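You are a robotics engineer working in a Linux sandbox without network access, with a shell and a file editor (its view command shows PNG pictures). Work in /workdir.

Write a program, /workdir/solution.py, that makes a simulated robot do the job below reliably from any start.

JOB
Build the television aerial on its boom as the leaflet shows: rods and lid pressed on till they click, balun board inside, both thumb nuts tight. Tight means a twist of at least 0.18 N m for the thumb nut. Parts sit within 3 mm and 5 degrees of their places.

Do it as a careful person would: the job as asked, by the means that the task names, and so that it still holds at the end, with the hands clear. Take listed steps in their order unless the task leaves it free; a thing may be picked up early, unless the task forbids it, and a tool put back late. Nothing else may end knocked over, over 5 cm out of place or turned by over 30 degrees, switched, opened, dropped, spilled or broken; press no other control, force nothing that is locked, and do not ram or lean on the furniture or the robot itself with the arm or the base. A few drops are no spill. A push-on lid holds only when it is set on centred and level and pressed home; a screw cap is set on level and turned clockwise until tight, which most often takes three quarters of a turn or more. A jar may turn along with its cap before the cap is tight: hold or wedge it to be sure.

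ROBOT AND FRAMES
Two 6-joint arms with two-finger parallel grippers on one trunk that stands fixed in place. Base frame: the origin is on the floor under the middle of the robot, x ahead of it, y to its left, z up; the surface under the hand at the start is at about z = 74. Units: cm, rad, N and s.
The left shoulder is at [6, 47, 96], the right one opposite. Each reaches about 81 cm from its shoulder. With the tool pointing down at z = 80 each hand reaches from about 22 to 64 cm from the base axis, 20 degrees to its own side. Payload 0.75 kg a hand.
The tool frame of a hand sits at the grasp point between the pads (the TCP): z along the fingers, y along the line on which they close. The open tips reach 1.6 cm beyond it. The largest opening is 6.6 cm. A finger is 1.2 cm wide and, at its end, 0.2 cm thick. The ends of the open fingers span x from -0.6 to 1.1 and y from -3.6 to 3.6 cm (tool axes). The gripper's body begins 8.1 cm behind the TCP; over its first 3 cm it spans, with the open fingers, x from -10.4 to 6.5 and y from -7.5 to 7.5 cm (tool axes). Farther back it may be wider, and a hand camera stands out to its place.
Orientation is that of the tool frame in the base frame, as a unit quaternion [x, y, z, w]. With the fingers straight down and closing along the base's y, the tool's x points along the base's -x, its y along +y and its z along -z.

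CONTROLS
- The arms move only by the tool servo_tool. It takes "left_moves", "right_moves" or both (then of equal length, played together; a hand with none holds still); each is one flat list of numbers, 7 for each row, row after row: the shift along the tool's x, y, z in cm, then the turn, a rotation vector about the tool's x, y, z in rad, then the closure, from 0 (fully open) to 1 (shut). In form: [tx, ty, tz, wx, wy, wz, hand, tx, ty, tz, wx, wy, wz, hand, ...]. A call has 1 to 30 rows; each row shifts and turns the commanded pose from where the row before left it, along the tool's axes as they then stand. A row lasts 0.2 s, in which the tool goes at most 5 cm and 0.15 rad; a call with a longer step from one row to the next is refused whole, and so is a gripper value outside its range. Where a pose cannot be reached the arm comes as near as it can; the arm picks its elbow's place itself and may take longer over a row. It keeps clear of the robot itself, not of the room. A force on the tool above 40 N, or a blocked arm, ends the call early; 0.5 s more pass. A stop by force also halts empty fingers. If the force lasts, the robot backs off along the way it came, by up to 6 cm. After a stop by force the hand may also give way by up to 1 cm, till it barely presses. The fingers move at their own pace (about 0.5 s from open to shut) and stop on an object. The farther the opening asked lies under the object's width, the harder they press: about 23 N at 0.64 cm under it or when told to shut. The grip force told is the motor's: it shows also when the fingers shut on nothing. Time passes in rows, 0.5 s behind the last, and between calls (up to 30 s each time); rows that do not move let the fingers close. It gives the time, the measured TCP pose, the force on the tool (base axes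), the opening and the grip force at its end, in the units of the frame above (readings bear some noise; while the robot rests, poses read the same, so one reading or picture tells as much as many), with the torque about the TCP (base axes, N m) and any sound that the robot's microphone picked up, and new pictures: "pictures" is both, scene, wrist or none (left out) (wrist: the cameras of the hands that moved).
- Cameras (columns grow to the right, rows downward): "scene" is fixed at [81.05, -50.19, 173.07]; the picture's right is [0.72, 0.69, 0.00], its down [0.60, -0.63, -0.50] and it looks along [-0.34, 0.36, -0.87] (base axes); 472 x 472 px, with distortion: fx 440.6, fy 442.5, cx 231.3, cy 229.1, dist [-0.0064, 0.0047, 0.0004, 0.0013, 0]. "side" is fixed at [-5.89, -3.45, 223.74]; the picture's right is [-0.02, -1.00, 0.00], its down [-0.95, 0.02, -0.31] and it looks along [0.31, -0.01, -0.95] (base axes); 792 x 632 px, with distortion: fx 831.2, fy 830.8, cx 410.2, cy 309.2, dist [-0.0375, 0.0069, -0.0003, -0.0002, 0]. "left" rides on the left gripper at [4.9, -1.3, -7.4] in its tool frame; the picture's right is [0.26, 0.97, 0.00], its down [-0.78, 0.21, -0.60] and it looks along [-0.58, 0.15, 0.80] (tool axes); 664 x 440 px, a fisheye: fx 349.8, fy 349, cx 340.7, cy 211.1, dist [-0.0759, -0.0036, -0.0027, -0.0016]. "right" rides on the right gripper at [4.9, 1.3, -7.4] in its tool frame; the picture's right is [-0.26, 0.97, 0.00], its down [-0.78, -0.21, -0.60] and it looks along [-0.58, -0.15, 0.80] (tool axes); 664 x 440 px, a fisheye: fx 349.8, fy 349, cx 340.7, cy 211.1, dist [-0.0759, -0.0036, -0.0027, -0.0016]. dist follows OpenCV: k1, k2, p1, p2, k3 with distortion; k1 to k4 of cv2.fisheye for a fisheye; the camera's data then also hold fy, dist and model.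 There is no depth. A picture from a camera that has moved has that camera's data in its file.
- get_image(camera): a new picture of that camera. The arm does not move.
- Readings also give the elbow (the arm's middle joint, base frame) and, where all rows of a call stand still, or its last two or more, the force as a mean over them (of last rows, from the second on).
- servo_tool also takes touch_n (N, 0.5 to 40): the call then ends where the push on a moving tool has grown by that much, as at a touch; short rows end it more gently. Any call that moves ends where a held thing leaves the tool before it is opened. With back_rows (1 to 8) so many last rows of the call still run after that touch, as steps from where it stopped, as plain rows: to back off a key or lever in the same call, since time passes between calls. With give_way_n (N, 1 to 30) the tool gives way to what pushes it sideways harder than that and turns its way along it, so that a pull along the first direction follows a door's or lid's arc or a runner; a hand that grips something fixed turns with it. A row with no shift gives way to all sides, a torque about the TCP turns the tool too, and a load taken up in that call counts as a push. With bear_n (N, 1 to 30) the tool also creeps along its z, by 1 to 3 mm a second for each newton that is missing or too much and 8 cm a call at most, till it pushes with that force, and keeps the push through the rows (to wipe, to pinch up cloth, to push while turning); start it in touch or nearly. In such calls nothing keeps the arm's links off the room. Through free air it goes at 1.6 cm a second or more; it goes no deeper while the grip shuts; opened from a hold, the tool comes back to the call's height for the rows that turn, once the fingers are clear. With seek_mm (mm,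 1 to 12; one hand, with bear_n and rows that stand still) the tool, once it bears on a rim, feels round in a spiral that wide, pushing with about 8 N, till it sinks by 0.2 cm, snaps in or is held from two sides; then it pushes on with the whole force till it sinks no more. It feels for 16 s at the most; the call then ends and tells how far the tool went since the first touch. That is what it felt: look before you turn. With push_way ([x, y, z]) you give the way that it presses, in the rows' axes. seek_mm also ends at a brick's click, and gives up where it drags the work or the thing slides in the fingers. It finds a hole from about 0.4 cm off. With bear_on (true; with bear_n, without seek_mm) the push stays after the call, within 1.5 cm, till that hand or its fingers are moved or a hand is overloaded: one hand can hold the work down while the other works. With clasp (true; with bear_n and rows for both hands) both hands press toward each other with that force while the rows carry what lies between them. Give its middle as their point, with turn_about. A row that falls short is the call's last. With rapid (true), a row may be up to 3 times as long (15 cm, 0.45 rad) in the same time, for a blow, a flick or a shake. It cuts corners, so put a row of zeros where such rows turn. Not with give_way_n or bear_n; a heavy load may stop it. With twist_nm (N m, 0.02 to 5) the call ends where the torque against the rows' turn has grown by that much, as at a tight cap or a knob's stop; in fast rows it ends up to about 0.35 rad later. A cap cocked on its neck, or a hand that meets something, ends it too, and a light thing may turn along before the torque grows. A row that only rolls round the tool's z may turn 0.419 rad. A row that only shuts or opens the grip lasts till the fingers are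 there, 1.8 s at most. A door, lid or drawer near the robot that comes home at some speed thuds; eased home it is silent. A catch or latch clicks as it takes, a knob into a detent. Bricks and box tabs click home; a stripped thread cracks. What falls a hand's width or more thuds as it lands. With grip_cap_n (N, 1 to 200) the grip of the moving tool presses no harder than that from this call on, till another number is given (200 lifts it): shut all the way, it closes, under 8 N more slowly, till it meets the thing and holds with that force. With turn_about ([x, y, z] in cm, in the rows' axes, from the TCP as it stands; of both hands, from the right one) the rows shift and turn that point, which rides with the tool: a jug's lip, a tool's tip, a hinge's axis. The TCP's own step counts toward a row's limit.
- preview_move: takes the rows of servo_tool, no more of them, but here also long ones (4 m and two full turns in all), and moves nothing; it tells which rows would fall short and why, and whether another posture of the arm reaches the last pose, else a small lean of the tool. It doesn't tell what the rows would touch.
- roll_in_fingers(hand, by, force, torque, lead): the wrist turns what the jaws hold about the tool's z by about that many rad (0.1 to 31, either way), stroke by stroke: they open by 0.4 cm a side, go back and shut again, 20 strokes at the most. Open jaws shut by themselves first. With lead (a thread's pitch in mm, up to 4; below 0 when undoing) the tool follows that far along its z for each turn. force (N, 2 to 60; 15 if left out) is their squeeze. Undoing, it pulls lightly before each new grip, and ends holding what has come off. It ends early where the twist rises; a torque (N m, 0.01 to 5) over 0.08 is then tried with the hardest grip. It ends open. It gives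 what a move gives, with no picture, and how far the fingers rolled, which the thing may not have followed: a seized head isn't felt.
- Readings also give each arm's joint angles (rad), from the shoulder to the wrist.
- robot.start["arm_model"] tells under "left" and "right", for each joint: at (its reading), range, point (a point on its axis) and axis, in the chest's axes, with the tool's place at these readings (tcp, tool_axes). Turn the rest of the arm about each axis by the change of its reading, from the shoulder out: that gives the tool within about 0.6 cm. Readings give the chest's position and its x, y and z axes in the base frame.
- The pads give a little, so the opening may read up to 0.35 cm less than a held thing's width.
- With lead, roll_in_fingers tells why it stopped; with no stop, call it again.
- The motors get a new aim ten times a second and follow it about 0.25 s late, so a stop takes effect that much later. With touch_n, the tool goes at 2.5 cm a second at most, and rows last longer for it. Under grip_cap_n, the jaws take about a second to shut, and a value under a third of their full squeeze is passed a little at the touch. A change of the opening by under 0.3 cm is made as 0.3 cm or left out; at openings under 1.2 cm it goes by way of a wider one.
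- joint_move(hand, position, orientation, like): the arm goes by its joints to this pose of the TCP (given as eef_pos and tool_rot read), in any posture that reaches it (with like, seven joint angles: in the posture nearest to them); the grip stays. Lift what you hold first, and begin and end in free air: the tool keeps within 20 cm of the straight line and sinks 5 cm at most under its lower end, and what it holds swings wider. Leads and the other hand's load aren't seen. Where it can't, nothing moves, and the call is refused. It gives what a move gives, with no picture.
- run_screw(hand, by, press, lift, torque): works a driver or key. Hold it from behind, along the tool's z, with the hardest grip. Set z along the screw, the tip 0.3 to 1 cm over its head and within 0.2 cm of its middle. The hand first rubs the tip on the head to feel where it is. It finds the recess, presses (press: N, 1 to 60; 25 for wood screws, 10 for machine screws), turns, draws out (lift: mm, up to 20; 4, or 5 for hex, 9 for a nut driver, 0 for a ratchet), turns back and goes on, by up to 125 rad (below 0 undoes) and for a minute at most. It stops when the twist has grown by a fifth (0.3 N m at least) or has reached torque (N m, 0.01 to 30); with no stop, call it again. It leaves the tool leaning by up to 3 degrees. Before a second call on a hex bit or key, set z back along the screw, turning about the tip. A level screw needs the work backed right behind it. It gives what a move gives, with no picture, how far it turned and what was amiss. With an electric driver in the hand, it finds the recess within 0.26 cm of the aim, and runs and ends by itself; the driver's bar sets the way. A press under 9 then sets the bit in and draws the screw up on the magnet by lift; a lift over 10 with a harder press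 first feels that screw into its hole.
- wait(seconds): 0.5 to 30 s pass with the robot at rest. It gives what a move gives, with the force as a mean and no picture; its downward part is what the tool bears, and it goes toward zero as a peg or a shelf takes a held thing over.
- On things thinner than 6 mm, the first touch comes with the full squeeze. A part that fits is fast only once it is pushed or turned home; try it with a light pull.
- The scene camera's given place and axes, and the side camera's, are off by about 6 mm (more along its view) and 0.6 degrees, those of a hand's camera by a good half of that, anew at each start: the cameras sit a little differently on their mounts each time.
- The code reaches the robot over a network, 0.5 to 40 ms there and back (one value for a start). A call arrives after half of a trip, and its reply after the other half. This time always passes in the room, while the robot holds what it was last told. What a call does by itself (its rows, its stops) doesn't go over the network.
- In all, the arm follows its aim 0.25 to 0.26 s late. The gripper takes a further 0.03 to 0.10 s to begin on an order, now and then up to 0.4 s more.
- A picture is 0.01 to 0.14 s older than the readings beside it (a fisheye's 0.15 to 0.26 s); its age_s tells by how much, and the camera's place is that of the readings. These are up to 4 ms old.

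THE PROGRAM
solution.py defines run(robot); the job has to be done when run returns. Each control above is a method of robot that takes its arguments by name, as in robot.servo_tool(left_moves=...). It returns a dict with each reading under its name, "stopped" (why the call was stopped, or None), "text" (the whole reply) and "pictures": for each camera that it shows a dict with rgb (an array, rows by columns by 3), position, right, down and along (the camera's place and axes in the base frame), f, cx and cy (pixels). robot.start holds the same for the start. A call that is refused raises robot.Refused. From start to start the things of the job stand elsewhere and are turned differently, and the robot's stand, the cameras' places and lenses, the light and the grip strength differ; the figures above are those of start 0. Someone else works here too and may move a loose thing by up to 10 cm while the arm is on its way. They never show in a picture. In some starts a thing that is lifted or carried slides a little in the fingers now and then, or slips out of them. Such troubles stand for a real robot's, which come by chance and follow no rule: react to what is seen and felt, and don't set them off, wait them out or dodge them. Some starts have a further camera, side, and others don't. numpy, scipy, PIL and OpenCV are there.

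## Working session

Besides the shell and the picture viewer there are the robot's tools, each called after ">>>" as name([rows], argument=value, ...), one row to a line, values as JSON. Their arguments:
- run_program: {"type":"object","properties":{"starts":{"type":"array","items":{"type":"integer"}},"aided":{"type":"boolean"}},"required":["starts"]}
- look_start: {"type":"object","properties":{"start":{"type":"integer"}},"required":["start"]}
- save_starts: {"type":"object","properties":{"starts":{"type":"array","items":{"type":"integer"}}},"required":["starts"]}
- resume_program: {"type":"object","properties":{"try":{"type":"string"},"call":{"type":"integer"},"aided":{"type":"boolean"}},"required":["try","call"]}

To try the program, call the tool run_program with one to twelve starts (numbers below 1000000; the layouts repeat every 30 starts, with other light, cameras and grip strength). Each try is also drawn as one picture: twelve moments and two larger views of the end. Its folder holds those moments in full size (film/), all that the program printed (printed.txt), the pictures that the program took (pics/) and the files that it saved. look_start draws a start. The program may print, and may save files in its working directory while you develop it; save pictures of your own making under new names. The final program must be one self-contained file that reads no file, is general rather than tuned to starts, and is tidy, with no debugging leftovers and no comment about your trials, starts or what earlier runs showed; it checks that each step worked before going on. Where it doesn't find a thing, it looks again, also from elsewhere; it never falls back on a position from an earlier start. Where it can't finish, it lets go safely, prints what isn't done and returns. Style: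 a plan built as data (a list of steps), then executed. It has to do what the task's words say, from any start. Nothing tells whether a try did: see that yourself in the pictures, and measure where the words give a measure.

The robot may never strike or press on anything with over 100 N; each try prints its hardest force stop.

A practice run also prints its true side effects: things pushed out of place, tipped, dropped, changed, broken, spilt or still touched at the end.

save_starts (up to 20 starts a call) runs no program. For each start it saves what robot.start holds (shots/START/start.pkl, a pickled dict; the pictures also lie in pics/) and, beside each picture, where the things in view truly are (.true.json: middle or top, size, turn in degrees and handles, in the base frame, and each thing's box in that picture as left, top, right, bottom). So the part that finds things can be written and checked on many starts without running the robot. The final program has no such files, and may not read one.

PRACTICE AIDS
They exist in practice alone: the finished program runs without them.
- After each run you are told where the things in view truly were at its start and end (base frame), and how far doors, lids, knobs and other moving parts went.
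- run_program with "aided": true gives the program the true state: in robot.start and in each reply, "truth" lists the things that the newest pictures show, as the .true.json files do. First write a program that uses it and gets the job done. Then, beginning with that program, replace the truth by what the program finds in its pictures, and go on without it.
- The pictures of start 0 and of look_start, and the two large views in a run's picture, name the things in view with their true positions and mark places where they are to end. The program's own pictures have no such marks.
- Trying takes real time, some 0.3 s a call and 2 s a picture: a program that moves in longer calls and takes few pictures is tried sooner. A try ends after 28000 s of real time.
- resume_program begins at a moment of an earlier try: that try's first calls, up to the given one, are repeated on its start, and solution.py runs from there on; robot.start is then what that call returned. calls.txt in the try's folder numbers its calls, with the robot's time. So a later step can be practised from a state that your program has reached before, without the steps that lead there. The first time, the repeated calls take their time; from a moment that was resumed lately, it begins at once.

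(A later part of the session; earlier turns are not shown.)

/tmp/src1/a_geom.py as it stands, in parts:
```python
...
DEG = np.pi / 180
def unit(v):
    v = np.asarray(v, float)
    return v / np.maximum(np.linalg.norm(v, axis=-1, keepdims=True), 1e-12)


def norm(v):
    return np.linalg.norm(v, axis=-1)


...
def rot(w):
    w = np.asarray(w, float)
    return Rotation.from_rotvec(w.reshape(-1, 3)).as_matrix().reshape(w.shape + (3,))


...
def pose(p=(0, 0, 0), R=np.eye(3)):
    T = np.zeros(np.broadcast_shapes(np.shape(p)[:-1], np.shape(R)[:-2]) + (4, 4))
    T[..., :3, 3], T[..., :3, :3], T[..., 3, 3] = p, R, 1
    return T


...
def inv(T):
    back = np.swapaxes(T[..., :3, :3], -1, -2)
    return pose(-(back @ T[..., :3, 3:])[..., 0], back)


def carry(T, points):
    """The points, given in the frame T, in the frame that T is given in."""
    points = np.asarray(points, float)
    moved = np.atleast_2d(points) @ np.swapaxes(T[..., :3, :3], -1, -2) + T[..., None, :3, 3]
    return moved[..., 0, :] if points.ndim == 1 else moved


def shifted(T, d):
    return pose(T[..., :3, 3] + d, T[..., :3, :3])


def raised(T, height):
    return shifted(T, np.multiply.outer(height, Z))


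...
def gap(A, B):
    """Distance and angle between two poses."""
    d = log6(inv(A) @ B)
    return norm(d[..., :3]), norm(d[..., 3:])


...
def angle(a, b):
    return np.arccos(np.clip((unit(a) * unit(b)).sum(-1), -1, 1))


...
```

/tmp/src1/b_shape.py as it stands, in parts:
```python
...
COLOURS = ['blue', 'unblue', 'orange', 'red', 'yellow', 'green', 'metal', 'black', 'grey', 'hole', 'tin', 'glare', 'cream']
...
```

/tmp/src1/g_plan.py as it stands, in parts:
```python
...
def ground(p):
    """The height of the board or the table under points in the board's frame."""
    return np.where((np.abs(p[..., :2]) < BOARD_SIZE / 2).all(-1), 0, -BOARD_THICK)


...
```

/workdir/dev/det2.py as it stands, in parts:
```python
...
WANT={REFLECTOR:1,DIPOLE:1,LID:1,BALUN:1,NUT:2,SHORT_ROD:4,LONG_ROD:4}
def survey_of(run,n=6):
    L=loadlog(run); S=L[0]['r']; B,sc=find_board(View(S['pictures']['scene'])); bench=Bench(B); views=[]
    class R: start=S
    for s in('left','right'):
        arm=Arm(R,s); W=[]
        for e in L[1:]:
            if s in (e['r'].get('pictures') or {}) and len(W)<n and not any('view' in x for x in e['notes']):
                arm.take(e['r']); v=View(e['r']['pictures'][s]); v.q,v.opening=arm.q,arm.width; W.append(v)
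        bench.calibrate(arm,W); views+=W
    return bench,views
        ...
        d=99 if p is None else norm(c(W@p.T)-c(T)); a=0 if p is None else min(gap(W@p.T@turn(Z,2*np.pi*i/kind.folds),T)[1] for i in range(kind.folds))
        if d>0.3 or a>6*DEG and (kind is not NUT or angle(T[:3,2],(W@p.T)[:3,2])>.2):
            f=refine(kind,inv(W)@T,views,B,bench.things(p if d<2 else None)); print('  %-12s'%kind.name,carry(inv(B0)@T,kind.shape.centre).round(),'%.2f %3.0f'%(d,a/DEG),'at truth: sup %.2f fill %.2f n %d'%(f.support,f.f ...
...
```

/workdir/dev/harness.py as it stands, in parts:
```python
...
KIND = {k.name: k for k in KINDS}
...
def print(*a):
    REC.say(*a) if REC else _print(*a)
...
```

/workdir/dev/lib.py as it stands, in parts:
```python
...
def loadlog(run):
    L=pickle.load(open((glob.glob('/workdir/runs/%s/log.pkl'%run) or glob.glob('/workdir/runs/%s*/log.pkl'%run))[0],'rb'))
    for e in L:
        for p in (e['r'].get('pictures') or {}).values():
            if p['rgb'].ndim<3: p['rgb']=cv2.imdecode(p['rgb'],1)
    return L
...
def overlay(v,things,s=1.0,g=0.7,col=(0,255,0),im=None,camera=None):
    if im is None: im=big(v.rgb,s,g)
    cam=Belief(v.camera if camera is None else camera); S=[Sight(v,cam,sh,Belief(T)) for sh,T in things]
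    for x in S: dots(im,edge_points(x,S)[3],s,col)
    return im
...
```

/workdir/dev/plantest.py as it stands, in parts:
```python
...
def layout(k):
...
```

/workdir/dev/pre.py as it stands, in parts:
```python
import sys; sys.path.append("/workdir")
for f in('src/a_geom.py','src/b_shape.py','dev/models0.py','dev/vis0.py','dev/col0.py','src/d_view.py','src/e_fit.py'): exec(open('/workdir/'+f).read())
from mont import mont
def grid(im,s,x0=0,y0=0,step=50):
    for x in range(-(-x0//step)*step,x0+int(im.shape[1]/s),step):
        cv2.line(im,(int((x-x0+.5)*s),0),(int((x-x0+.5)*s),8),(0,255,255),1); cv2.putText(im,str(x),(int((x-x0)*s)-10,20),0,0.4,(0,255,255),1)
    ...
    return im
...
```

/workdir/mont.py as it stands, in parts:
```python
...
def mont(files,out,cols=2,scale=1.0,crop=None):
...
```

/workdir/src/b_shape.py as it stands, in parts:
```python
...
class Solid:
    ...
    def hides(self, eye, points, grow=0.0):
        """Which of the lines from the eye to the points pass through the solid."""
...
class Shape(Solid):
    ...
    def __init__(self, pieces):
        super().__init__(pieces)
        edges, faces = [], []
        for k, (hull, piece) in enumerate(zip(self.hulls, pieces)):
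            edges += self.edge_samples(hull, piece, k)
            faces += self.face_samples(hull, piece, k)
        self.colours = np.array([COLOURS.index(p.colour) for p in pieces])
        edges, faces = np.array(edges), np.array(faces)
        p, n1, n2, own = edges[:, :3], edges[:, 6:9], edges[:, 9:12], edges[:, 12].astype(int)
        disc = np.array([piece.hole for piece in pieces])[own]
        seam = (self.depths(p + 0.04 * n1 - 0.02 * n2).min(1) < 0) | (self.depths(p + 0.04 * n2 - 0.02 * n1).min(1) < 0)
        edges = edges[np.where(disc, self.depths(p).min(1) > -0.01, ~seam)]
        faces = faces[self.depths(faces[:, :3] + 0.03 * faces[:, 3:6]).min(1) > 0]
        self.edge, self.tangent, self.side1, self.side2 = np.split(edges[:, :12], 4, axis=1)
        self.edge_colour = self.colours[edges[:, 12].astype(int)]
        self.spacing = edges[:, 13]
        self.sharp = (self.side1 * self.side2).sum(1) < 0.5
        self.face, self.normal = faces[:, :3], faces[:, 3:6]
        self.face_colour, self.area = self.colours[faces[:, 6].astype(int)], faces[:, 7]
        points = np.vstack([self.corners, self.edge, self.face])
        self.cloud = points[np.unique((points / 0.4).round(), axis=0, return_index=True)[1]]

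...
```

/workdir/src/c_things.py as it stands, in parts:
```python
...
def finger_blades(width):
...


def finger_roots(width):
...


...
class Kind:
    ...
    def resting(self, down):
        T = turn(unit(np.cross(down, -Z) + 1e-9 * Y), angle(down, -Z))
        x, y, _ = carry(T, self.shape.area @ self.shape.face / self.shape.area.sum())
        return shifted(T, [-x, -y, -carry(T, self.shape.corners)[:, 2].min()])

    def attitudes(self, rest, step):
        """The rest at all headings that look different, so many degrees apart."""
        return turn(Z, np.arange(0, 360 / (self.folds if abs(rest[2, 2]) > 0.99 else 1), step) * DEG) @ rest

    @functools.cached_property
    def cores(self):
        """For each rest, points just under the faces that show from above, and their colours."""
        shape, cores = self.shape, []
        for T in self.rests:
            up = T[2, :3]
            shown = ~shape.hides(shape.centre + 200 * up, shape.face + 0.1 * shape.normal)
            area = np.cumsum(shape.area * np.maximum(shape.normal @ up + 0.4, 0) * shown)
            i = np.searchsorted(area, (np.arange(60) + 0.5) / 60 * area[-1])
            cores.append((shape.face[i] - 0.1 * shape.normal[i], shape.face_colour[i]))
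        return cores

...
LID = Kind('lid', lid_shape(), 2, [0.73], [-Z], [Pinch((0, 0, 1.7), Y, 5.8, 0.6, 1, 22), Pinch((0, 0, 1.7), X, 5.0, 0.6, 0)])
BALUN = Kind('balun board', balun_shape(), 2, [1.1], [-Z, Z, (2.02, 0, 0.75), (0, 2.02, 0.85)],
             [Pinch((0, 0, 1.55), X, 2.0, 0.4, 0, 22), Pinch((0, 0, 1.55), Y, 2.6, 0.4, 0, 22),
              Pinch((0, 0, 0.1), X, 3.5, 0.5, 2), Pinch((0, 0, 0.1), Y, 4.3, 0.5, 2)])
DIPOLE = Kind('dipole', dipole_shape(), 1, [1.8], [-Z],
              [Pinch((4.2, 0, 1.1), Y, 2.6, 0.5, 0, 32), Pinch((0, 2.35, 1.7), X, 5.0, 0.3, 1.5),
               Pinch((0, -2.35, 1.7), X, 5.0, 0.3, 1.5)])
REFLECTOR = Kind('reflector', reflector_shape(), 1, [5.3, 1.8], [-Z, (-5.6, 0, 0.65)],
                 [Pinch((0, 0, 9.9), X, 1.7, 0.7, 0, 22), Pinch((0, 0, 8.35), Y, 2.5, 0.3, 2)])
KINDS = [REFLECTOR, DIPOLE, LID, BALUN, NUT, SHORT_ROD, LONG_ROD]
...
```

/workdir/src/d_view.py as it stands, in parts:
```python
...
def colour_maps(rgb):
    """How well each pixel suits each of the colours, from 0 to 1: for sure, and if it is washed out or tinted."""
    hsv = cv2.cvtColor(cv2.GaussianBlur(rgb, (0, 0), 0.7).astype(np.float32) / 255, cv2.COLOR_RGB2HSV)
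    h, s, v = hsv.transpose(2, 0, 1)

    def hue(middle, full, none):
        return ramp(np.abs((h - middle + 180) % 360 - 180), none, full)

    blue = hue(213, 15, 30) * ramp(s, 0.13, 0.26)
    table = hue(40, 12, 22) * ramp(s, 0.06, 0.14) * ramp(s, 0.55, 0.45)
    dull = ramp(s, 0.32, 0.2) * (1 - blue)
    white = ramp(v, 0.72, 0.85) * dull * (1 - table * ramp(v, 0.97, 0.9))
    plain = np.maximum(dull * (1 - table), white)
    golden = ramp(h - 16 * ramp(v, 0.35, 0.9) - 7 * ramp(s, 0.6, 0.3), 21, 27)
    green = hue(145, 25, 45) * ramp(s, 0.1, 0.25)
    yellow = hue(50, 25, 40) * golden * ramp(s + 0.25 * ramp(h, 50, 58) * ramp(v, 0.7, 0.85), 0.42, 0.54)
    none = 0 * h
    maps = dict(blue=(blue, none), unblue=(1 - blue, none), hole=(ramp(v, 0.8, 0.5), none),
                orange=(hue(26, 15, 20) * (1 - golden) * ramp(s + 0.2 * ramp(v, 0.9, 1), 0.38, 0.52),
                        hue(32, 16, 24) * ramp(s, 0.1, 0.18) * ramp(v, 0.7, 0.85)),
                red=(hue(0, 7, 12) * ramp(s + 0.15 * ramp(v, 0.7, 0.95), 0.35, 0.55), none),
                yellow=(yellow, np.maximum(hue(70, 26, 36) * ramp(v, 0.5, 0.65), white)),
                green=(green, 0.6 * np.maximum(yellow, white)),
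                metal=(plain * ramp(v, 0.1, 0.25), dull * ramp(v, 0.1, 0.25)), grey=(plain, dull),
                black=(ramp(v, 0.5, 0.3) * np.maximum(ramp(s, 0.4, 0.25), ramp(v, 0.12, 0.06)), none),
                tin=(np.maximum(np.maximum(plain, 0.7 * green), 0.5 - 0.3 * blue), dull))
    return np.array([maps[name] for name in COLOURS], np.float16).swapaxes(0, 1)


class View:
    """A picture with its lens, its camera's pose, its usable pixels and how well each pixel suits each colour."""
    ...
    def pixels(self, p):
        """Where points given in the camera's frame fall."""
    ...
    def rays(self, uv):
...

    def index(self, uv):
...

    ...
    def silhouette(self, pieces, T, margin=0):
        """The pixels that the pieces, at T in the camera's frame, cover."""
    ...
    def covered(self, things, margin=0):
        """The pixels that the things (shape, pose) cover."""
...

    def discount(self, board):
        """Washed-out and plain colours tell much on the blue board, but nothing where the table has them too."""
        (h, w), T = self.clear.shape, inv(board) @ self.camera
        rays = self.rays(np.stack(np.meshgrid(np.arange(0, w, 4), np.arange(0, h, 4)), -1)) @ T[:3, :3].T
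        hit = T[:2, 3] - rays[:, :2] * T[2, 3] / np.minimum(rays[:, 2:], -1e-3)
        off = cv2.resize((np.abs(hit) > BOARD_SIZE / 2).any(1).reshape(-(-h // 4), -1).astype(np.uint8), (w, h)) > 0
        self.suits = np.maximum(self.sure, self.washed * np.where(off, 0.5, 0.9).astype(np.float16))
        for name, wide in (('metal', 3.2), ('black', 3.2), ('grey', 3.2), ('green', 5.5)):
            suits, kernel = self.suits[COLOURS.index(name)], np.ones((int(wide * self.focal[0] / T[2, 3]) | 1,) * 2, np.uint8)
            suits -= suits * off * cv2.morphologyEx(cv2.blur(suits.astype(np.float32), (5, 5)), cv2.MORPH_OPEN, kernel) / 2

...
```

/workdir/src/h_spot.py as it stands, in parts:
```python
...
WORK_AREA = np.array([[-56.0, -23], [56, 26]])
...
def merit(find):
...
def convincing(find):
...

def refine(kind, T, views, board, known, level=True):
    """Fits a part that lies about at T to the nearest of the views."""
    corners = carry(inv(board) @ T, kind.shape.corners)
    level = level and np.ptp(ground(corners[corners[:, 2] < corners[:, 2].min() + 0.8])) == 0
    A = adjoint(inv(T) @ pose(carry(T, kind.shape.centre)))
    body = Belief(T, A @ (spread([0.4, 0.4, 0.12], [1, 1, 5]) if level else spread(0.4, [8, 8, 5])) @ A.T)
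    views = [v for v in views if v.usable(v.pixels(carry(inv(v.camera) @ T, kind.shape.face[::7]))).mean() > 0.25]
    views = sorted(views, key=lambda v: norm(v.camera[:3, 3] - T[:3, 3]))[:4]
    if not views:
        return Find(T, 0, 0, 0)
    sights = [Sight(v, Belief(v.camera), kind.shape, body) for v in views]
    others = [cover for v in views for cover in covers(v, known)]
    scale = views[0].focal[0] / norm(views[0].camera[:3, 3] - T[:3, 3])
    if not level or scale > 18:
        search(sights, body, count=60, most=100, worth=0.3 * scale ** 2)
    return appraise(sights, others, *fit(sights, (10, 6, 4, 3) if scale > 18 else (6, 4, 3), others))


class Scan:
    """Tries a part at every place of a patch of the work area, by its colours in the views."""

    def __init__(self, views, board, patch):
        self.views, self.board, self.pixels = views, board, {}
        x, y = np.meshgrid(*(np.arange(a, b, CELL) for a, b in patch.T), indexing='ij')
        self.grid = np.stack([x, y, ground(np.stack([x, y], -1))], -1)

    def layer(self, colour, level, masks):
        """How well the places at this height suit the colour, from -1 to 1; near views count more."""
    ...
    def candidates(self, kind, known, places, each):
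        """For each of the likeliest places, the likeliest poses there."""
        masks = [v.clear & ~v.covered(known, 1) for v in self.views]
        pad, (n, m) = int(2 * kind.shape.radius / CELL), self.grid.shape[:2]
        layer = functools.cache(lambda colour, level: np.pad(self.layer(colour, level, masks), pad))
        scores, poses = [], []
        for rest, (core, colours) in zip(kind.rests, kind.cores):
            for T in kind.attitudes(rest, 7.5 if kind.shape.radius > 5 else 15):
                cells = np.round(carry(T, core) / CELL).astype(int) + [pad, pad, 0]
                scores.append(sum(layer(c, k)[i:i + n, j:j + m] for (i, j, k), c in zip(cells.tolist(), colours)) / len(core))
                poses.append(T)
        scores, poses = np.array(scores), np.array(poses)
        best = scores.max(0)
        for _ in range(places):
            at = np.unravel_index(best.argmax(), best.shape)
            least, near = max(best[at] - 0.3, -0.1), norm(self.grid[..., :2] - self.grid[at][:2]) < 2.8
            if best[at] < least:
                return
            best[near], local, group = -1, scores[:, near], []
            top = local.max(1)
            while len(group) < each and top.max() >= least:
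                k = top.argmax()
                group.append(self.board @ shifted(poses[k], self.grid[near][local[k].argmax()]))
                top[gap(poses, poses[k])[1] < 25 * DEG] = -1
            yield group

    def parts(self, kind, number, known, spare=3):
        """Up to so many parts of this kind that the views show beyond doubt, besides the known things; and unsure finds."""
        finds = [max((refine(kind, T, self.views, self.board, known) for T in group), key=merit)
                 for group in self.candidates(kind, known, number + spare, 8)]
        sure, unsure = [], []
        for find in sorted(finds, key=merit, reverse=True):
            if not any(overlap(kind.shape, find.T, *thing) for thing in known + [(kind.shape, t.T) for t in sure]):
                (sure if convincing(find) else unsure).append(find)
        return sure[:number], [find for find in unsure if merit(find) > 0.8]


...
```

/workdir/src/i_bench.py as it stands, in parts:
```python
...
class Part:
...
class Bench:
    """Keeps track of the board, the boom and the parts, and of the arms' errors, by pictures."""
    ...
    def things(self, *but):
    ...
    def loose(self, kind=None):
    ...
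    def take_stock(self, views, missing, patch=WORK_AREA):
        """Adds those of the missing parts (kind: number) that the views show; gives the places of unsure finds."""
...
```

View /workdir/pics/m.png

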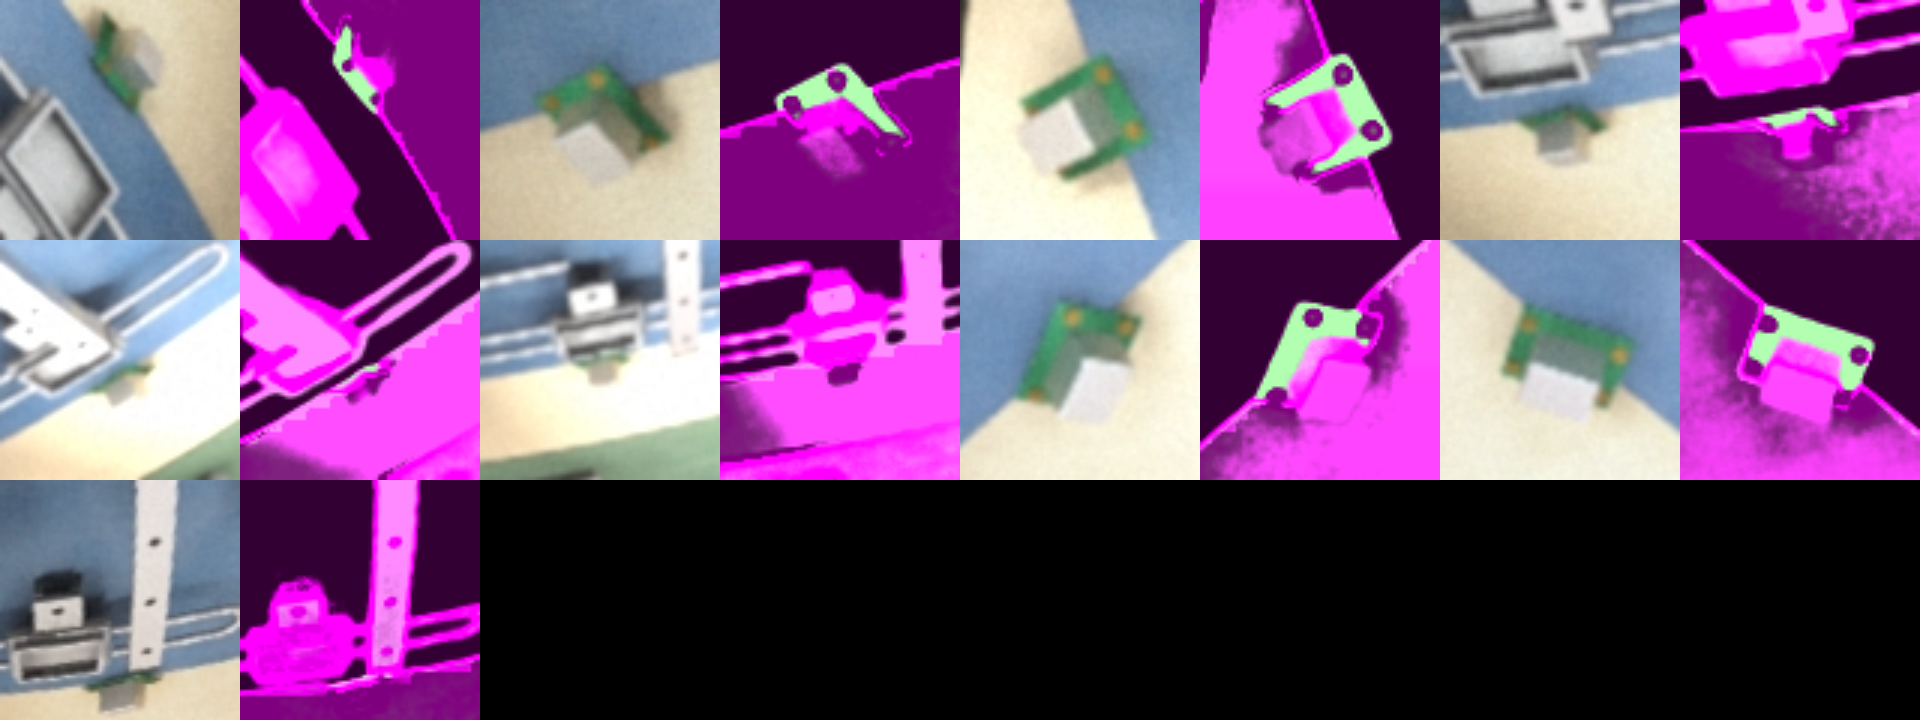

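```bash
cd /workdir && export OMP_NUM_THREADS=1 && python3 - <<'E'
p='src/d_view.py'; s=open(p).read()
s=s.replace("green=(green, 0.6 * np.maximum(yellow, white)),","green=(green, none),")
open(p,'w').write(s)
p='src/h_spot.py'; s=open(p).read()
s=s.replace('''def refine(kind''','''def settled(kind, T):
    """The pose (board's frame) to which a part that is put at T tips over the board's edge."""
    shape, tilts = kind.shape, np.array([(x, y, 0) for x in (0, -1, 1) for y in (0, -1, 1)]) * 2.5 * DEG
    for _ in range(14):
        middle = carry(T, shape.middle)
        poses = shifted(pose(R=rot(tilts)) @ shifted(T, -middle), middle)
        p = carry(poses, shape.cloud)
        lifts = (ground(p) - p[..., 2]).max(1)
        best = (lifts + 0.1 * norm(tilts)).argmin()
        T = raised(poses[best], lifts[best])
        if best == 0:
            break
    return T


def refine(kind''')
s=s.replace("group.append(self.board @ shifted(poses[k], self.grid[near][local[k].argmax()]))","group.append(self.board @ settled(kind, shifted(poses[k], self.grid[near][local[k].argmax()])))")
s=s.replace("level = level and np.ptp(ground(corners[corners[:, 2] < corners[:, 2].min() + 0.8])) == 0","level = level and np.ptp(ground(corners[corners[:, 2] < corners[:, 2].min() + 1.1])) == 0")
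open(p,'w').write(s)
p='src/b_shape.py'; s=open(p).read()
s=s.replace("        points = np.vstack([self.corners, self.edge, self.face])\n","        self.middle = self.area @ self.face / self.area.sum()\n        points = np.vstack([self.corners, self.edge, self.face])\n")
s=s.replace("        self.cloud = points[np.unique((points / 0.4).round(), axis=0, return_index=True)[1]]","        self.cloud = points[np.unique((points / 0.4).round(), axis=0, return_index=True)[1]]")
open(p,'w').write(s)
p='src/c_things.py'; s=open(p).read()
s=s.replace("carry(T, self.shape.area @ self.shape.face / self.shape.area.sum())","carry(T, self.shape.middle)")
open(p,'w').write(s)
E
cat > /tmp/y.py <<'E'
exec(open('/workdir/dev/lib.py').read())
for kind in KINDS:
    print(kind.name,[ [int(gap(settled(kind,shifted(T,[x,0,0])),T)[1]/DEG) for x in (0,44,44.8,45.3,46,48)] for T in kind.rests])
E
python3 /tmp/y.py; sed -i 's/if d>0.3 or a>6\*DEG and (kind is not NUT or angle(T\[:3,2\],(W@p.T)\[:3,2\])>.2):/if d>0.3 or a>6*DEG and (kind is not NUT or abs(T[2,2]-p.T[2,2])>.3):/' dev/det2.py;  time python3 dev/det2.py 013_start1 013_start11 016_start4 008_start3 008_start6 008_start7 2>&1 | tail -40
```

```text
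reflector [[0, 0, 0, 4, 10, 0], [0, 0, 0, 7, 7, 7]]
dipole [[0, 0, 0, 7, 7, 4]]
lid [[0, 0, 0, 7, 12, 0]]
balun board [[0, 0, 0, 17, 17, 0], [0, 0, 0, 4, 2, 0], [2, 0, 7, 14, 20, 2], [2, 2, 2, 12, 20, 2]]
thumb nut [[0, 0, 0, 7, 0, 0], [0, 0, 0, 2, 4, 0], [0, 0, 0, 4, 12, 0]]
short rod [[0, 0, 0, 7, 0, 0], [0, 0, 0, 20, 20, 0], [0, 0, 0, 7, 0, 0]]
long rod [[0, 0, 0, 7, 0, 0], [0, 0, 0, 17, 20, 0], [0, 0, 0, 7, 0, 0]]
1 t 8.8 12.2 14
  short rod    [ -1. -18.   1.] 0.72 171 at truth: sup 0.44 fill 0.75 n 257
  long rod     [44.  4.  1.] 0.22   8 at truth: sup 0.80 fill 0.94 n 212
11 t 8.8 10.3 12
  balun board  [-46.   5.   1.] 99.00   0 at truth: sup 0.57 fill 0.73 n 143
  long rod     [45. 12.  1.] 0.06  32 at truth: sup 0.25 fill 0.51 n 194
  thumb nut    [ 26. -21.   0.] 19.94   5 at truth: sup 0.00 fill 0.00 n 0
4 t 9.7 8.9 14
  balun board  [-46.   1.   1.] 0.23  12 at truth: sup 0.64 fill 0.78 n 109
  long rod     [43. 13.  1.] 0.27   7 at truth: sup 0.76 fill 0.90 n 167
Traceback (most recent call last):
  File "/workdir/dev/det2.py", line 15, in <module>
    k=int(glob.glob('/workdir/runs/%s*'%run)[0].split('start')[1]); t=time.time(); bench,views=survey_of(run); B=bench.board
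                                                                                               ~~~~~~~~~^^^^^
  File "/workdir/dev/det2.py", line 11, in survey_of
    bench.calibrate(arm,W); views+=W
    ~~~~~~~~~~~~~~~^^^^^^^
  File "/workdir/dev/harness.py", line 57, in g
    r = f(*a, **kw)
  File "/workdir/src/i_bench.py", line 79, in calibrate
    fit([Sight(v, camera, blades, tool) for v in views], (30, 18, 10, 5, 3), [Sight(v, camera, roots, tool) for v in views])
    ~~~^^^^^^^^^^^^^^^^^^^^^^^^^^^^^^^^^^^^^^^^^^^^^^^^^^^^^^^^^^^^^^^^^^^^^^^^^^^^^^^^^^^^^^^^^^^^^^^^^^^^^^^^^^^^^^^^^^^^^
  File "/workdir/src/e_fit.py", line 101, in fit
    J, offset, strength, weight, owner, slop = map(np.concatenate, zip(*points))
    ^^^^^^^^^^^^^^^^^^^^^^^^^^^^^^^^^^^^^^^^
ValueError: not enough values to unpack (expected 6, got 0)
real	1m1.786s
user	1m0.141s
sys	0m0.351s
```

```bash
cd /workdir && export OMP_NUM_THREADS=1 && cat > /tmp/z.py <<'E'
exec(open('/workdir/dev/det2.py').read())
for run,k in (('013_start11',11),):
    bench,views=survey_of(run); B=bench.board; B0,P=layout(k); W=B0@inv(B); T=inv(W)@[p[1] for p in P if p[0] is BALUN][0]
    bench.take_stock(views,{REFLECTOR:1,DIPOLE:1,LID:1})
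    scan=Scan(views,B,WORK_AREA); known=bench.things()
    for patch in (WORK_AREA,np.array([[-49,2],[-43,8.]])):
      scan=Scan(views,B,patch); masks=[v.clear&~v.covered(known,1) for v in views]
      for g in scan.candidates(BALUN,known,4,8):
        F=[refine(BALUN,S,views,B,known) for S in g]
        print(carry(inv(B),g[0][:3,3]).round(1),['%.2f %.2f %d>%d'%(f.support,f.fill,angle(S[:3,2],Z)/DEG,angle(f.T[:3,2],Z)/DEG) for S,f in zip(g,F)])
    for lev,c in ((0,'green'),(5,'tin')): print(c,(scan.layer(COLOURS.index(c),lev,masks)*10).round().astype(int))
E
python3 /tmp/z.py
```

```text
[ 24.2 -22.    0.9] ['0.16 0.93 110>110', '0.06 0.90 112>112', '0.13 0.95 112>112', '0.06 0.80 110>110', '0.02 0.88 110>110', '0.04 0.82 112>112', '0.06 0.62 110>110', '0.23 0.63 0>0']
[-25.9 -23.6   1.3] ['0.02 0.77 112>112', '0.00 0.80 110>110', '0.06 0.85 110>110', '0.14 0.62 0>0', '0.06 0.76 110>110', '0.03 0.62 0>0', '0.05 0.85 112>112', '0.03 0.59 0>0']
[ 55.7 -23.4   1.3] ['0.02 0.65 112>112', '0.07 0.68 110>110', '0.05 0.67 112>112', '0.06 0.63 110>110', '0.10 0.57 0>0', '0.07 0.71 110>110', '0.01 0.70 112>112', '0.00 0.54 0>0']
[ 31.2 -22.7   1.3] ['0.14 0.99 112>112', '0.00 0.87 110>110', '0.14 0.96 112>112', '0.03 0.98 110>110', '0.20 0.96 112>112', '0.21 0.53 0>0', '0.02 0.85 110>110', '0.10 0.80 107>107']
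[-49.4   1.9   1.3] ['0.07 0.52 112>112', '0.09 0.45 0>0', '0.04 0.44 112>112', '0.04 0.58 110>110', '0.03 0.46 110>110', '0.06 0.54 112>112', '0.05 0.53 110>110', '0.09 0.49 10>13']
[-45.2   4.8  -0.1] ['0.17 0.63 14>16', '0.28 0.59 0>0', '0.51 0.73 10>13', '0.22 0.67 14>14', '0.09 0.24 110>110', '0.13 0.55 19>19', '0.16 0.35 110>99', '0.12 0.21 110>110']
[-49.1   8.    1.3] ['0.02 0.49 112>112', '0.03 0.49 112>112', '0.04 0.44 0>0', '0.03 0.46 110>110', '0.09 0.45 0>0', '0.04 0.49 110>110', '0.08 0.51 12>13', '0.02 0.50 110>110']
[-45.    4.8   0. ] ['0.23 0.62 0>7', '0.58 0.72 0>12', '0.09 0.24 110>110', '0.13 0.55 19>19', '0.16 0.35 110>99', '0.11 0.61 0>8', '0.07 0.17 112>112', '0.06 0.19 112>112']
green [[-9 -9 -9 -9 -9 -9 -9 -9 -9 -9 -9 -9 -9 -9 -9]
 [-9 -9 -9 -9 -9 -9 -9 -9 -9 -9 -9 -9 -9 -9 -9]
 [-9 -9 -9 -9 -9 -9 -9 -9 -9 -9 -7 -9 -9 -9 -9]
 [-9 -9 -9 -9 -9 -9 -9 -9 -9 -9 -4 -9 -9 -9 -9]
 [-9 -9 -9 -5 -2 -7 -9 -9 -9 -9 -4 -9 -9 -9 -9]
 [-9 -9 -9 -5  3  0 -9 -9 -9 -8 -1 -7 -9 -9 -9]
 [-9 -9 -9 -4  4  5 -7 -6 -5 -4  1  2 -8 -9 -9]
 [-9 -9 -9 -5  7  5 -2 -5 -1  0  4  4 -5 -8 -9]
 [-9 -9 -9 -5  1  3  2 -4 -2 -4  2  1 -9 -8 -9]
 [-9 -9 -9 -5  0  2 -1 -3  2  2 -1  3 -5 -6 -9]
 [-9 -9 -9 -5 -9 -1  3  0  3  3  0 -1 -3 -9 -4]
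 [-9 -9 -9 -8  7  3  0  7  6  4  1 -7 -1 -8 -9]
 [-9 -9 -9 -9  4 -6 -1  1  3  0 -7 -8 -9 -9 -9]
 [-9 -9 -9 -9 -9 -7 -9 -9 -9 -9 -9 -9 -9 -9 -9]
 [-9 -9 -9 -9 -9 -9 -9 -9 -9 -9 -9 -9 -9 -9 -9]]
tin [[7 6 6 6 5 5 4 4 4 4 4 5 5 4 3]
 [7 6 6 6 4 4 4 4 4 4 4 5 4 4 4]
 [6 6 6 5 4 4 4 4 4 4 4 4 4 4 4]
 [6 7 6 5 4 3 3 2 3 3 4 4 4 4 4]
 [6 7 5 5 2 3 4 5 5 3 3 4 4 4 4]
 [8 5 5 5 2 3 4 6 5 4 3 3 4 4 4]
 [8 5 4 4 4 2 2 6 7 7 3 3 2 4 4]
 [5 6 3 6 3 2 3 7 7 7 5 3 2 2 4]
 [4 6 3 3 4 4 5 8 8 7 6 3 2 2 2]
 [4 7 3 2 5 6 8 8 8 7 7 3 4 2 2]
 [4 4 3 3 5 5 8 8 8 7 5 3 3 2 2]
 [4 6 3 4 6 5 8 8 7 5 3 5 5 2 2]
 [1 5 3 3 4 4 6 5 4 3 3 1 2 1 4]
 [0 1 1 1 2 4 4 5 4 5 3 1 2 0 1]
 [1 0 2 3 1 4 4 3 2 1 2 1 0 1 1]]
```

```bash
cd /workdir && export OMP_NUM_THREADS=1 && python3 - <<'E'
p='src/d_view.py'; s=open(p).read()
s=s.replace("('grey', 3.2), ('green', 5.5))","('grey', 3.2), ('tin', 4.0), ('green', 5.5))")
open(p,'w').write(s)
p='src/c_things.py'; s=open(p).read()
a=s.index('        """For each rest, points just under'); b=s.index("    @functools.cached_property\n    def grasps")
s=s[:a]+'''        """For each rest, points just under the faces that show from above, as many of each colour, and their colours."""
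        shape, cores = self.shape, []
        for T in self.rests:
            up = T[2, :3]
            shown = shape.area * np.maximum(shape.normal @ up + 0.4, 0) * (shape.face_colour != COLOURS.index('hole'))
            shown *= ~shape.hides(shape.centre + 200 * up, shape.face + 0.1 * shape.normal)
            area = np.cumsum(shown / (np.bincount(shape.face_colour, shown)[shape.face_colour] + 0.5))
            i = np.searchsorted(area, (np.arange(60) + 0.5) / 60 * area[-1])
            cores.append((shape.face[i] - 0.1 * shape.normal[i], shape.face_colour[i]))
        return cores

'''+s[b:]
open(p,'w').write(s)
p='src/h_spot.py'; s=open(p).read()
s=s.replace('''class Scan:''','''def best_fit(kind, starts, views, board, known):
    """The best of the fits from these poses, after the most promising ones have had a second go."""
    finds = sorted((refine(kind, T, views, board, known) for T in starts), key=merit)
    return max(finds + [refine(kind, find.T, views, board, known) for find in finds[-2:] if merit(find) > 0.8], key=merit)


class Scan:''')
s=s.replace('''        finds = [max((refine(kind, T, self.views, self.board, known) for T in group), key=merit)
                 for group in self.candidates(kind, known, number + spare, 8)]''','''        finds = [best_fit(kind, group, self.views, self.board, known) for group in self.candidates(kind, known, number + spare, 8)]''')
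s=s.replace("least, near = max(best[at] - 0.3, -0.1)","least, near = max(best[at] - 0.3, -0.2)")
open(p,'w').write(s)
E
sed -i "s/and not any('view' in x for x in e\['notes'\]):/and (run[:3]=='008' or not any('view' in x for x in e['notes'])):/" dev/det2.py; cat dev/collect.py | head -30;  time python3 dev/det2.py 013_start1 013_start11 016_start4 016_start0 2>&1 | tail -40
```

```text
DOWN = turn(Y, np.pi)
def attitudes():
    out = []
    for lean, toward in [(0, 0)] + list(itertools.product((15, 30, 45), range(0, 360, 30))):
        tilt = turn([-np.sin(toward * DEG), np.cos(toward * DEG), 0], -lean * DEG)
        out.append(tilt @ turn(Z, np.arange(0, 360, 30) * DEG) @ DOWN)
    return np.concatenate(out)
ATT = attitudes()
def viewpoints(arm, target, distance):
    eye = arm.mount[:3, 3]; gaze = unit(5.4 * Z - eye)
    T = shifted(ATT, target - carry(ATT, eye + distance * gaze))
    q = arm.joints_for(T); ok = ~np.isnan(q[:, 0])
    return T[ok], q[ok], T[ok][:, :3, :3] @ gaze
def run(robot):
    robot = Rec(robot); rng = np.random.default_rng(int(abs(robot.start['left_eef_pos'][0]) * 100))
    B = find_board(View(robot.start['pictures']['scene'])); c = B[:3, 3]
    arms = {s: Arm(robot, s) for s in ('left', 'right')}
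    def park(a): a.follow([a.joints_for(shifted(DOWN, [30, -a.sign * 47, 105]))])
    def up(a, z=101):
        T = a.tool; q = a.joints_for(shifted(T, max(0, z - T[2, 3]) * Z)); return a.q if np.isnan(q[0]) else q
    for a in arms.values():
        q = a.joints_for(shifted(DOWN, [30, -a.sign * 45, 105])); T = a.forward(q)
        a.take(robot.joint_move(hand=a.side, position=T[:3, 3].tolist(), orientation=Rotation.from_matrix(T[:3, :3]).as_quat().tolist()))
        a.command = q; print(a.side, 'after joint_move', (a.q - q) * 1000, a.reply['t'])
    robot.get_image(camera='scene')
    for a in arms.values():
        s = -a.sign
        specs = [(-7, 12, 0, 36, 0), (-7, 36, 60, 34, 0), (8, 36, 150, 34, 0), (8, 12, -60, 34, 0), (0, 22, -120, 30, 0), (0, 4, 100, 30, 0)]
        specs += [(0, rng.uniform(0, 27), rng.uniform(-180, 180), 19, 1) for _ in range(7)]
        for k, (dx, dy, az, dist, wild) in enumerate(specs):
1 t 8.6 13.3 14
  short rod    [ -1. -18.   1.] 0.36 170 at truth: sup 0.44 fill 0.75 n 257
  long rod     [44.  4.  1.] 0.22   8 at truth: sup 0.80 fill 0.94 n 212
11 t 9.8 13.8 12
  balun board  [-46.   5.   1.] 99.00   0 at truth: sup 0.55 fill 0.60 n 143
  long rod     [45. 12.  1.] 0.05  32 at truth: sup 0.25 fill 0.51 n 194
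  thumb nut    [ 26. -21.   0.] 19.94   7 at truth: sup 0.00 fill 0.00 n 0
4 t 9.8 12.3 14
  balun board  [-46.   1.   1.] 0.22  12 at truth: sup 0.62 fill 0.64 n 109
  long rod     [43. 13.  1.] 0.27   7 at truth: sup 0.76 fill 0.90 n 167
0 t 11.4 16.0 14
real	1m38.409s
user	1m36.063s
sys	0m0.566s
```

```bash
cd /workdir && export OMP_NUM_THREADS=1 && cat > /tmp/z.py <<'E'
exec(open('/workdir/dev/det2.py').read())
ims=[]
for run,lo,hi in (('013_start11',0,84),('016_start4',0,36),('013_start1',0,80),('016_start0',197,310)):
    L=loadlog(run); V=[]
    for i,e in enumerate(L[:hi]):
        N={}
        for n in e['notes']: N.update(n)
        if 'camera' not in N or i<lo or 'part' in N or 'hold0' in N: continue
        s=N['view']; v=View(e['r']['pictures'][s]); v.camera=N['camera']; w=e['r'][s+'_width']; v.clear&=~v.silhouette(finger_blades(w)+finger_roots(w),inv(N['seat']),4); v.discount(N['board']); V.append((i,v,N))
    for (i,a,N),(j,b,_) in list(zip(V[::2],V[1::2]))[:7]:
        bench=Bench(N['board']); bench.parts=[Part(KIND[k],T) for k,T in N['things']]; miss={k:n-len(bench.loose(k)) for k,n in WANT.items() if n>len(bench.loose(k))}
        c=a.camera; spot=carry(inv(bench.board),c[:3,3]+29*unit(carry(c,a.rays([[340,130]])[0])-c[:3,3]))[:2]
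        scan=Scan([a,b],bench.board,np.clip(spot+[[-20],[20]],*WORK_AREA)); out=''
        for k,n in miss.items():
            sure,un=scan.parts(k,n,bench.things()); g=lambda f:'%s s%.2f f%.2f'%(carry(inv(bench.board),f.T[:3,3]).round(),f.support,f.fill)
            out+=' | %s SURE %s un %s'%(k.name,[g(f) for f in sure],[g(f) for f in un[:2]])
            for f in sure+un[:1]:
                for v in (a,b):
                    x,y=np.clip(v.pixels(carry(inv(v.camera),f.T[:3,3])).astype(int),60,[600,380]); im=overlay(v,[(k.shape,f.T)],2)[2*y-120:2*y+120,2*x-120:2*x+120].copy(); cv2.putText(im,'%s %d %s'%(run[-3:],i,convincing(f)),(5,20),0,.5,(255,255,255),2); ims.append(im)
        print(run,i,j,spot.round(),out)
mont(ims[:32],'/workdir/pics/m.png',8)
E
python3 /tmp/z.py
```

```text
013_start11 36 38 [ 29. -18.]  | balun board SURE [] un ['[ 19. -24.   1.] s0.23 f0.65', '[ 18. -23.   1.] s0.24 f0.61'] | thumb nut SURE ['[ 27. -22.   0.] s0.81 f0.97'] un []
013_start11 41 43 [-7.  2.]  | balun board SURE [] un ['[-23. -17.   2.] s0.19 f0.62']
013_start11 46 48 [5. 2.]  | balun board SURE [] un []
013_start11 51 53 [-15.  -0.]  | balun board SURE [] un ['[-24. -10.   2.] s0.32 f0.76']
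013_start11 56 58 [9. 2.]  | balun board SURE [] un []
013_start11 61 63 [-31. -12.]  | balun board SURE [] un ['[-23. -20.   1.] s0.31 f0.74', '[-42. -20.   1.] s0.25 f0.74']
013_start11 65 67 [-1.  2.]  | balun board SURE [] un []
013_start1 36 38 [-23. -14.]  | lid SURE ['[-25. -17.   0.] s0.90 f0.71'] un []
013_start1 41 43 [3. 2.]  | lid SURE [] un []
013_start1 46 48 [-29. -13.]  | lid SURE ['[-25. -17.   0.] s0.87 f0.72'] un []
013_start1 50 52 [-9. -0.]  | lid SURE [] un ['[-25. -17.  -0.] s0.76 f0.71']
013_start1 55 57 [9. 2.]  | lid SURE [] un []
013_start1 59 61 [ 27. -16.]  | lid SURE [] un []
013_start1 64 66 [-16.  -0.]  | lid SURE ['[-25. -17.  -0.] s0.93 f0.80'] un []
016_start0 203 205 [39. -6.]  | balun board SURE ['[41. -7. -0.] s0.87 f0.73'] un ['[ 21. -23.   1.] s0.27 f0.57', '[29. -4.  2.] s0.24 f0.56']
016_start0 208 210 [-19.  -0.]  | balun board SURE [] un []
016_start0 213 215 [ 3. -7.]  | balun board SURE [] un []
016_start0 218 220 [-40. -12.]  | balun board SURE [] un []
016_start0 223 225 [11.  3.]  | balun board SURE [] un []
016_start0 227 229 [ 44. -14.]  | balun board SURE ['[41. -7. -0.] s0.83 f0.75'] un ['[31. -2.  2.] s0.55 f0.46']
016_start0 232 234 [-5. -0.]  | balun board SURE [] un []
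```

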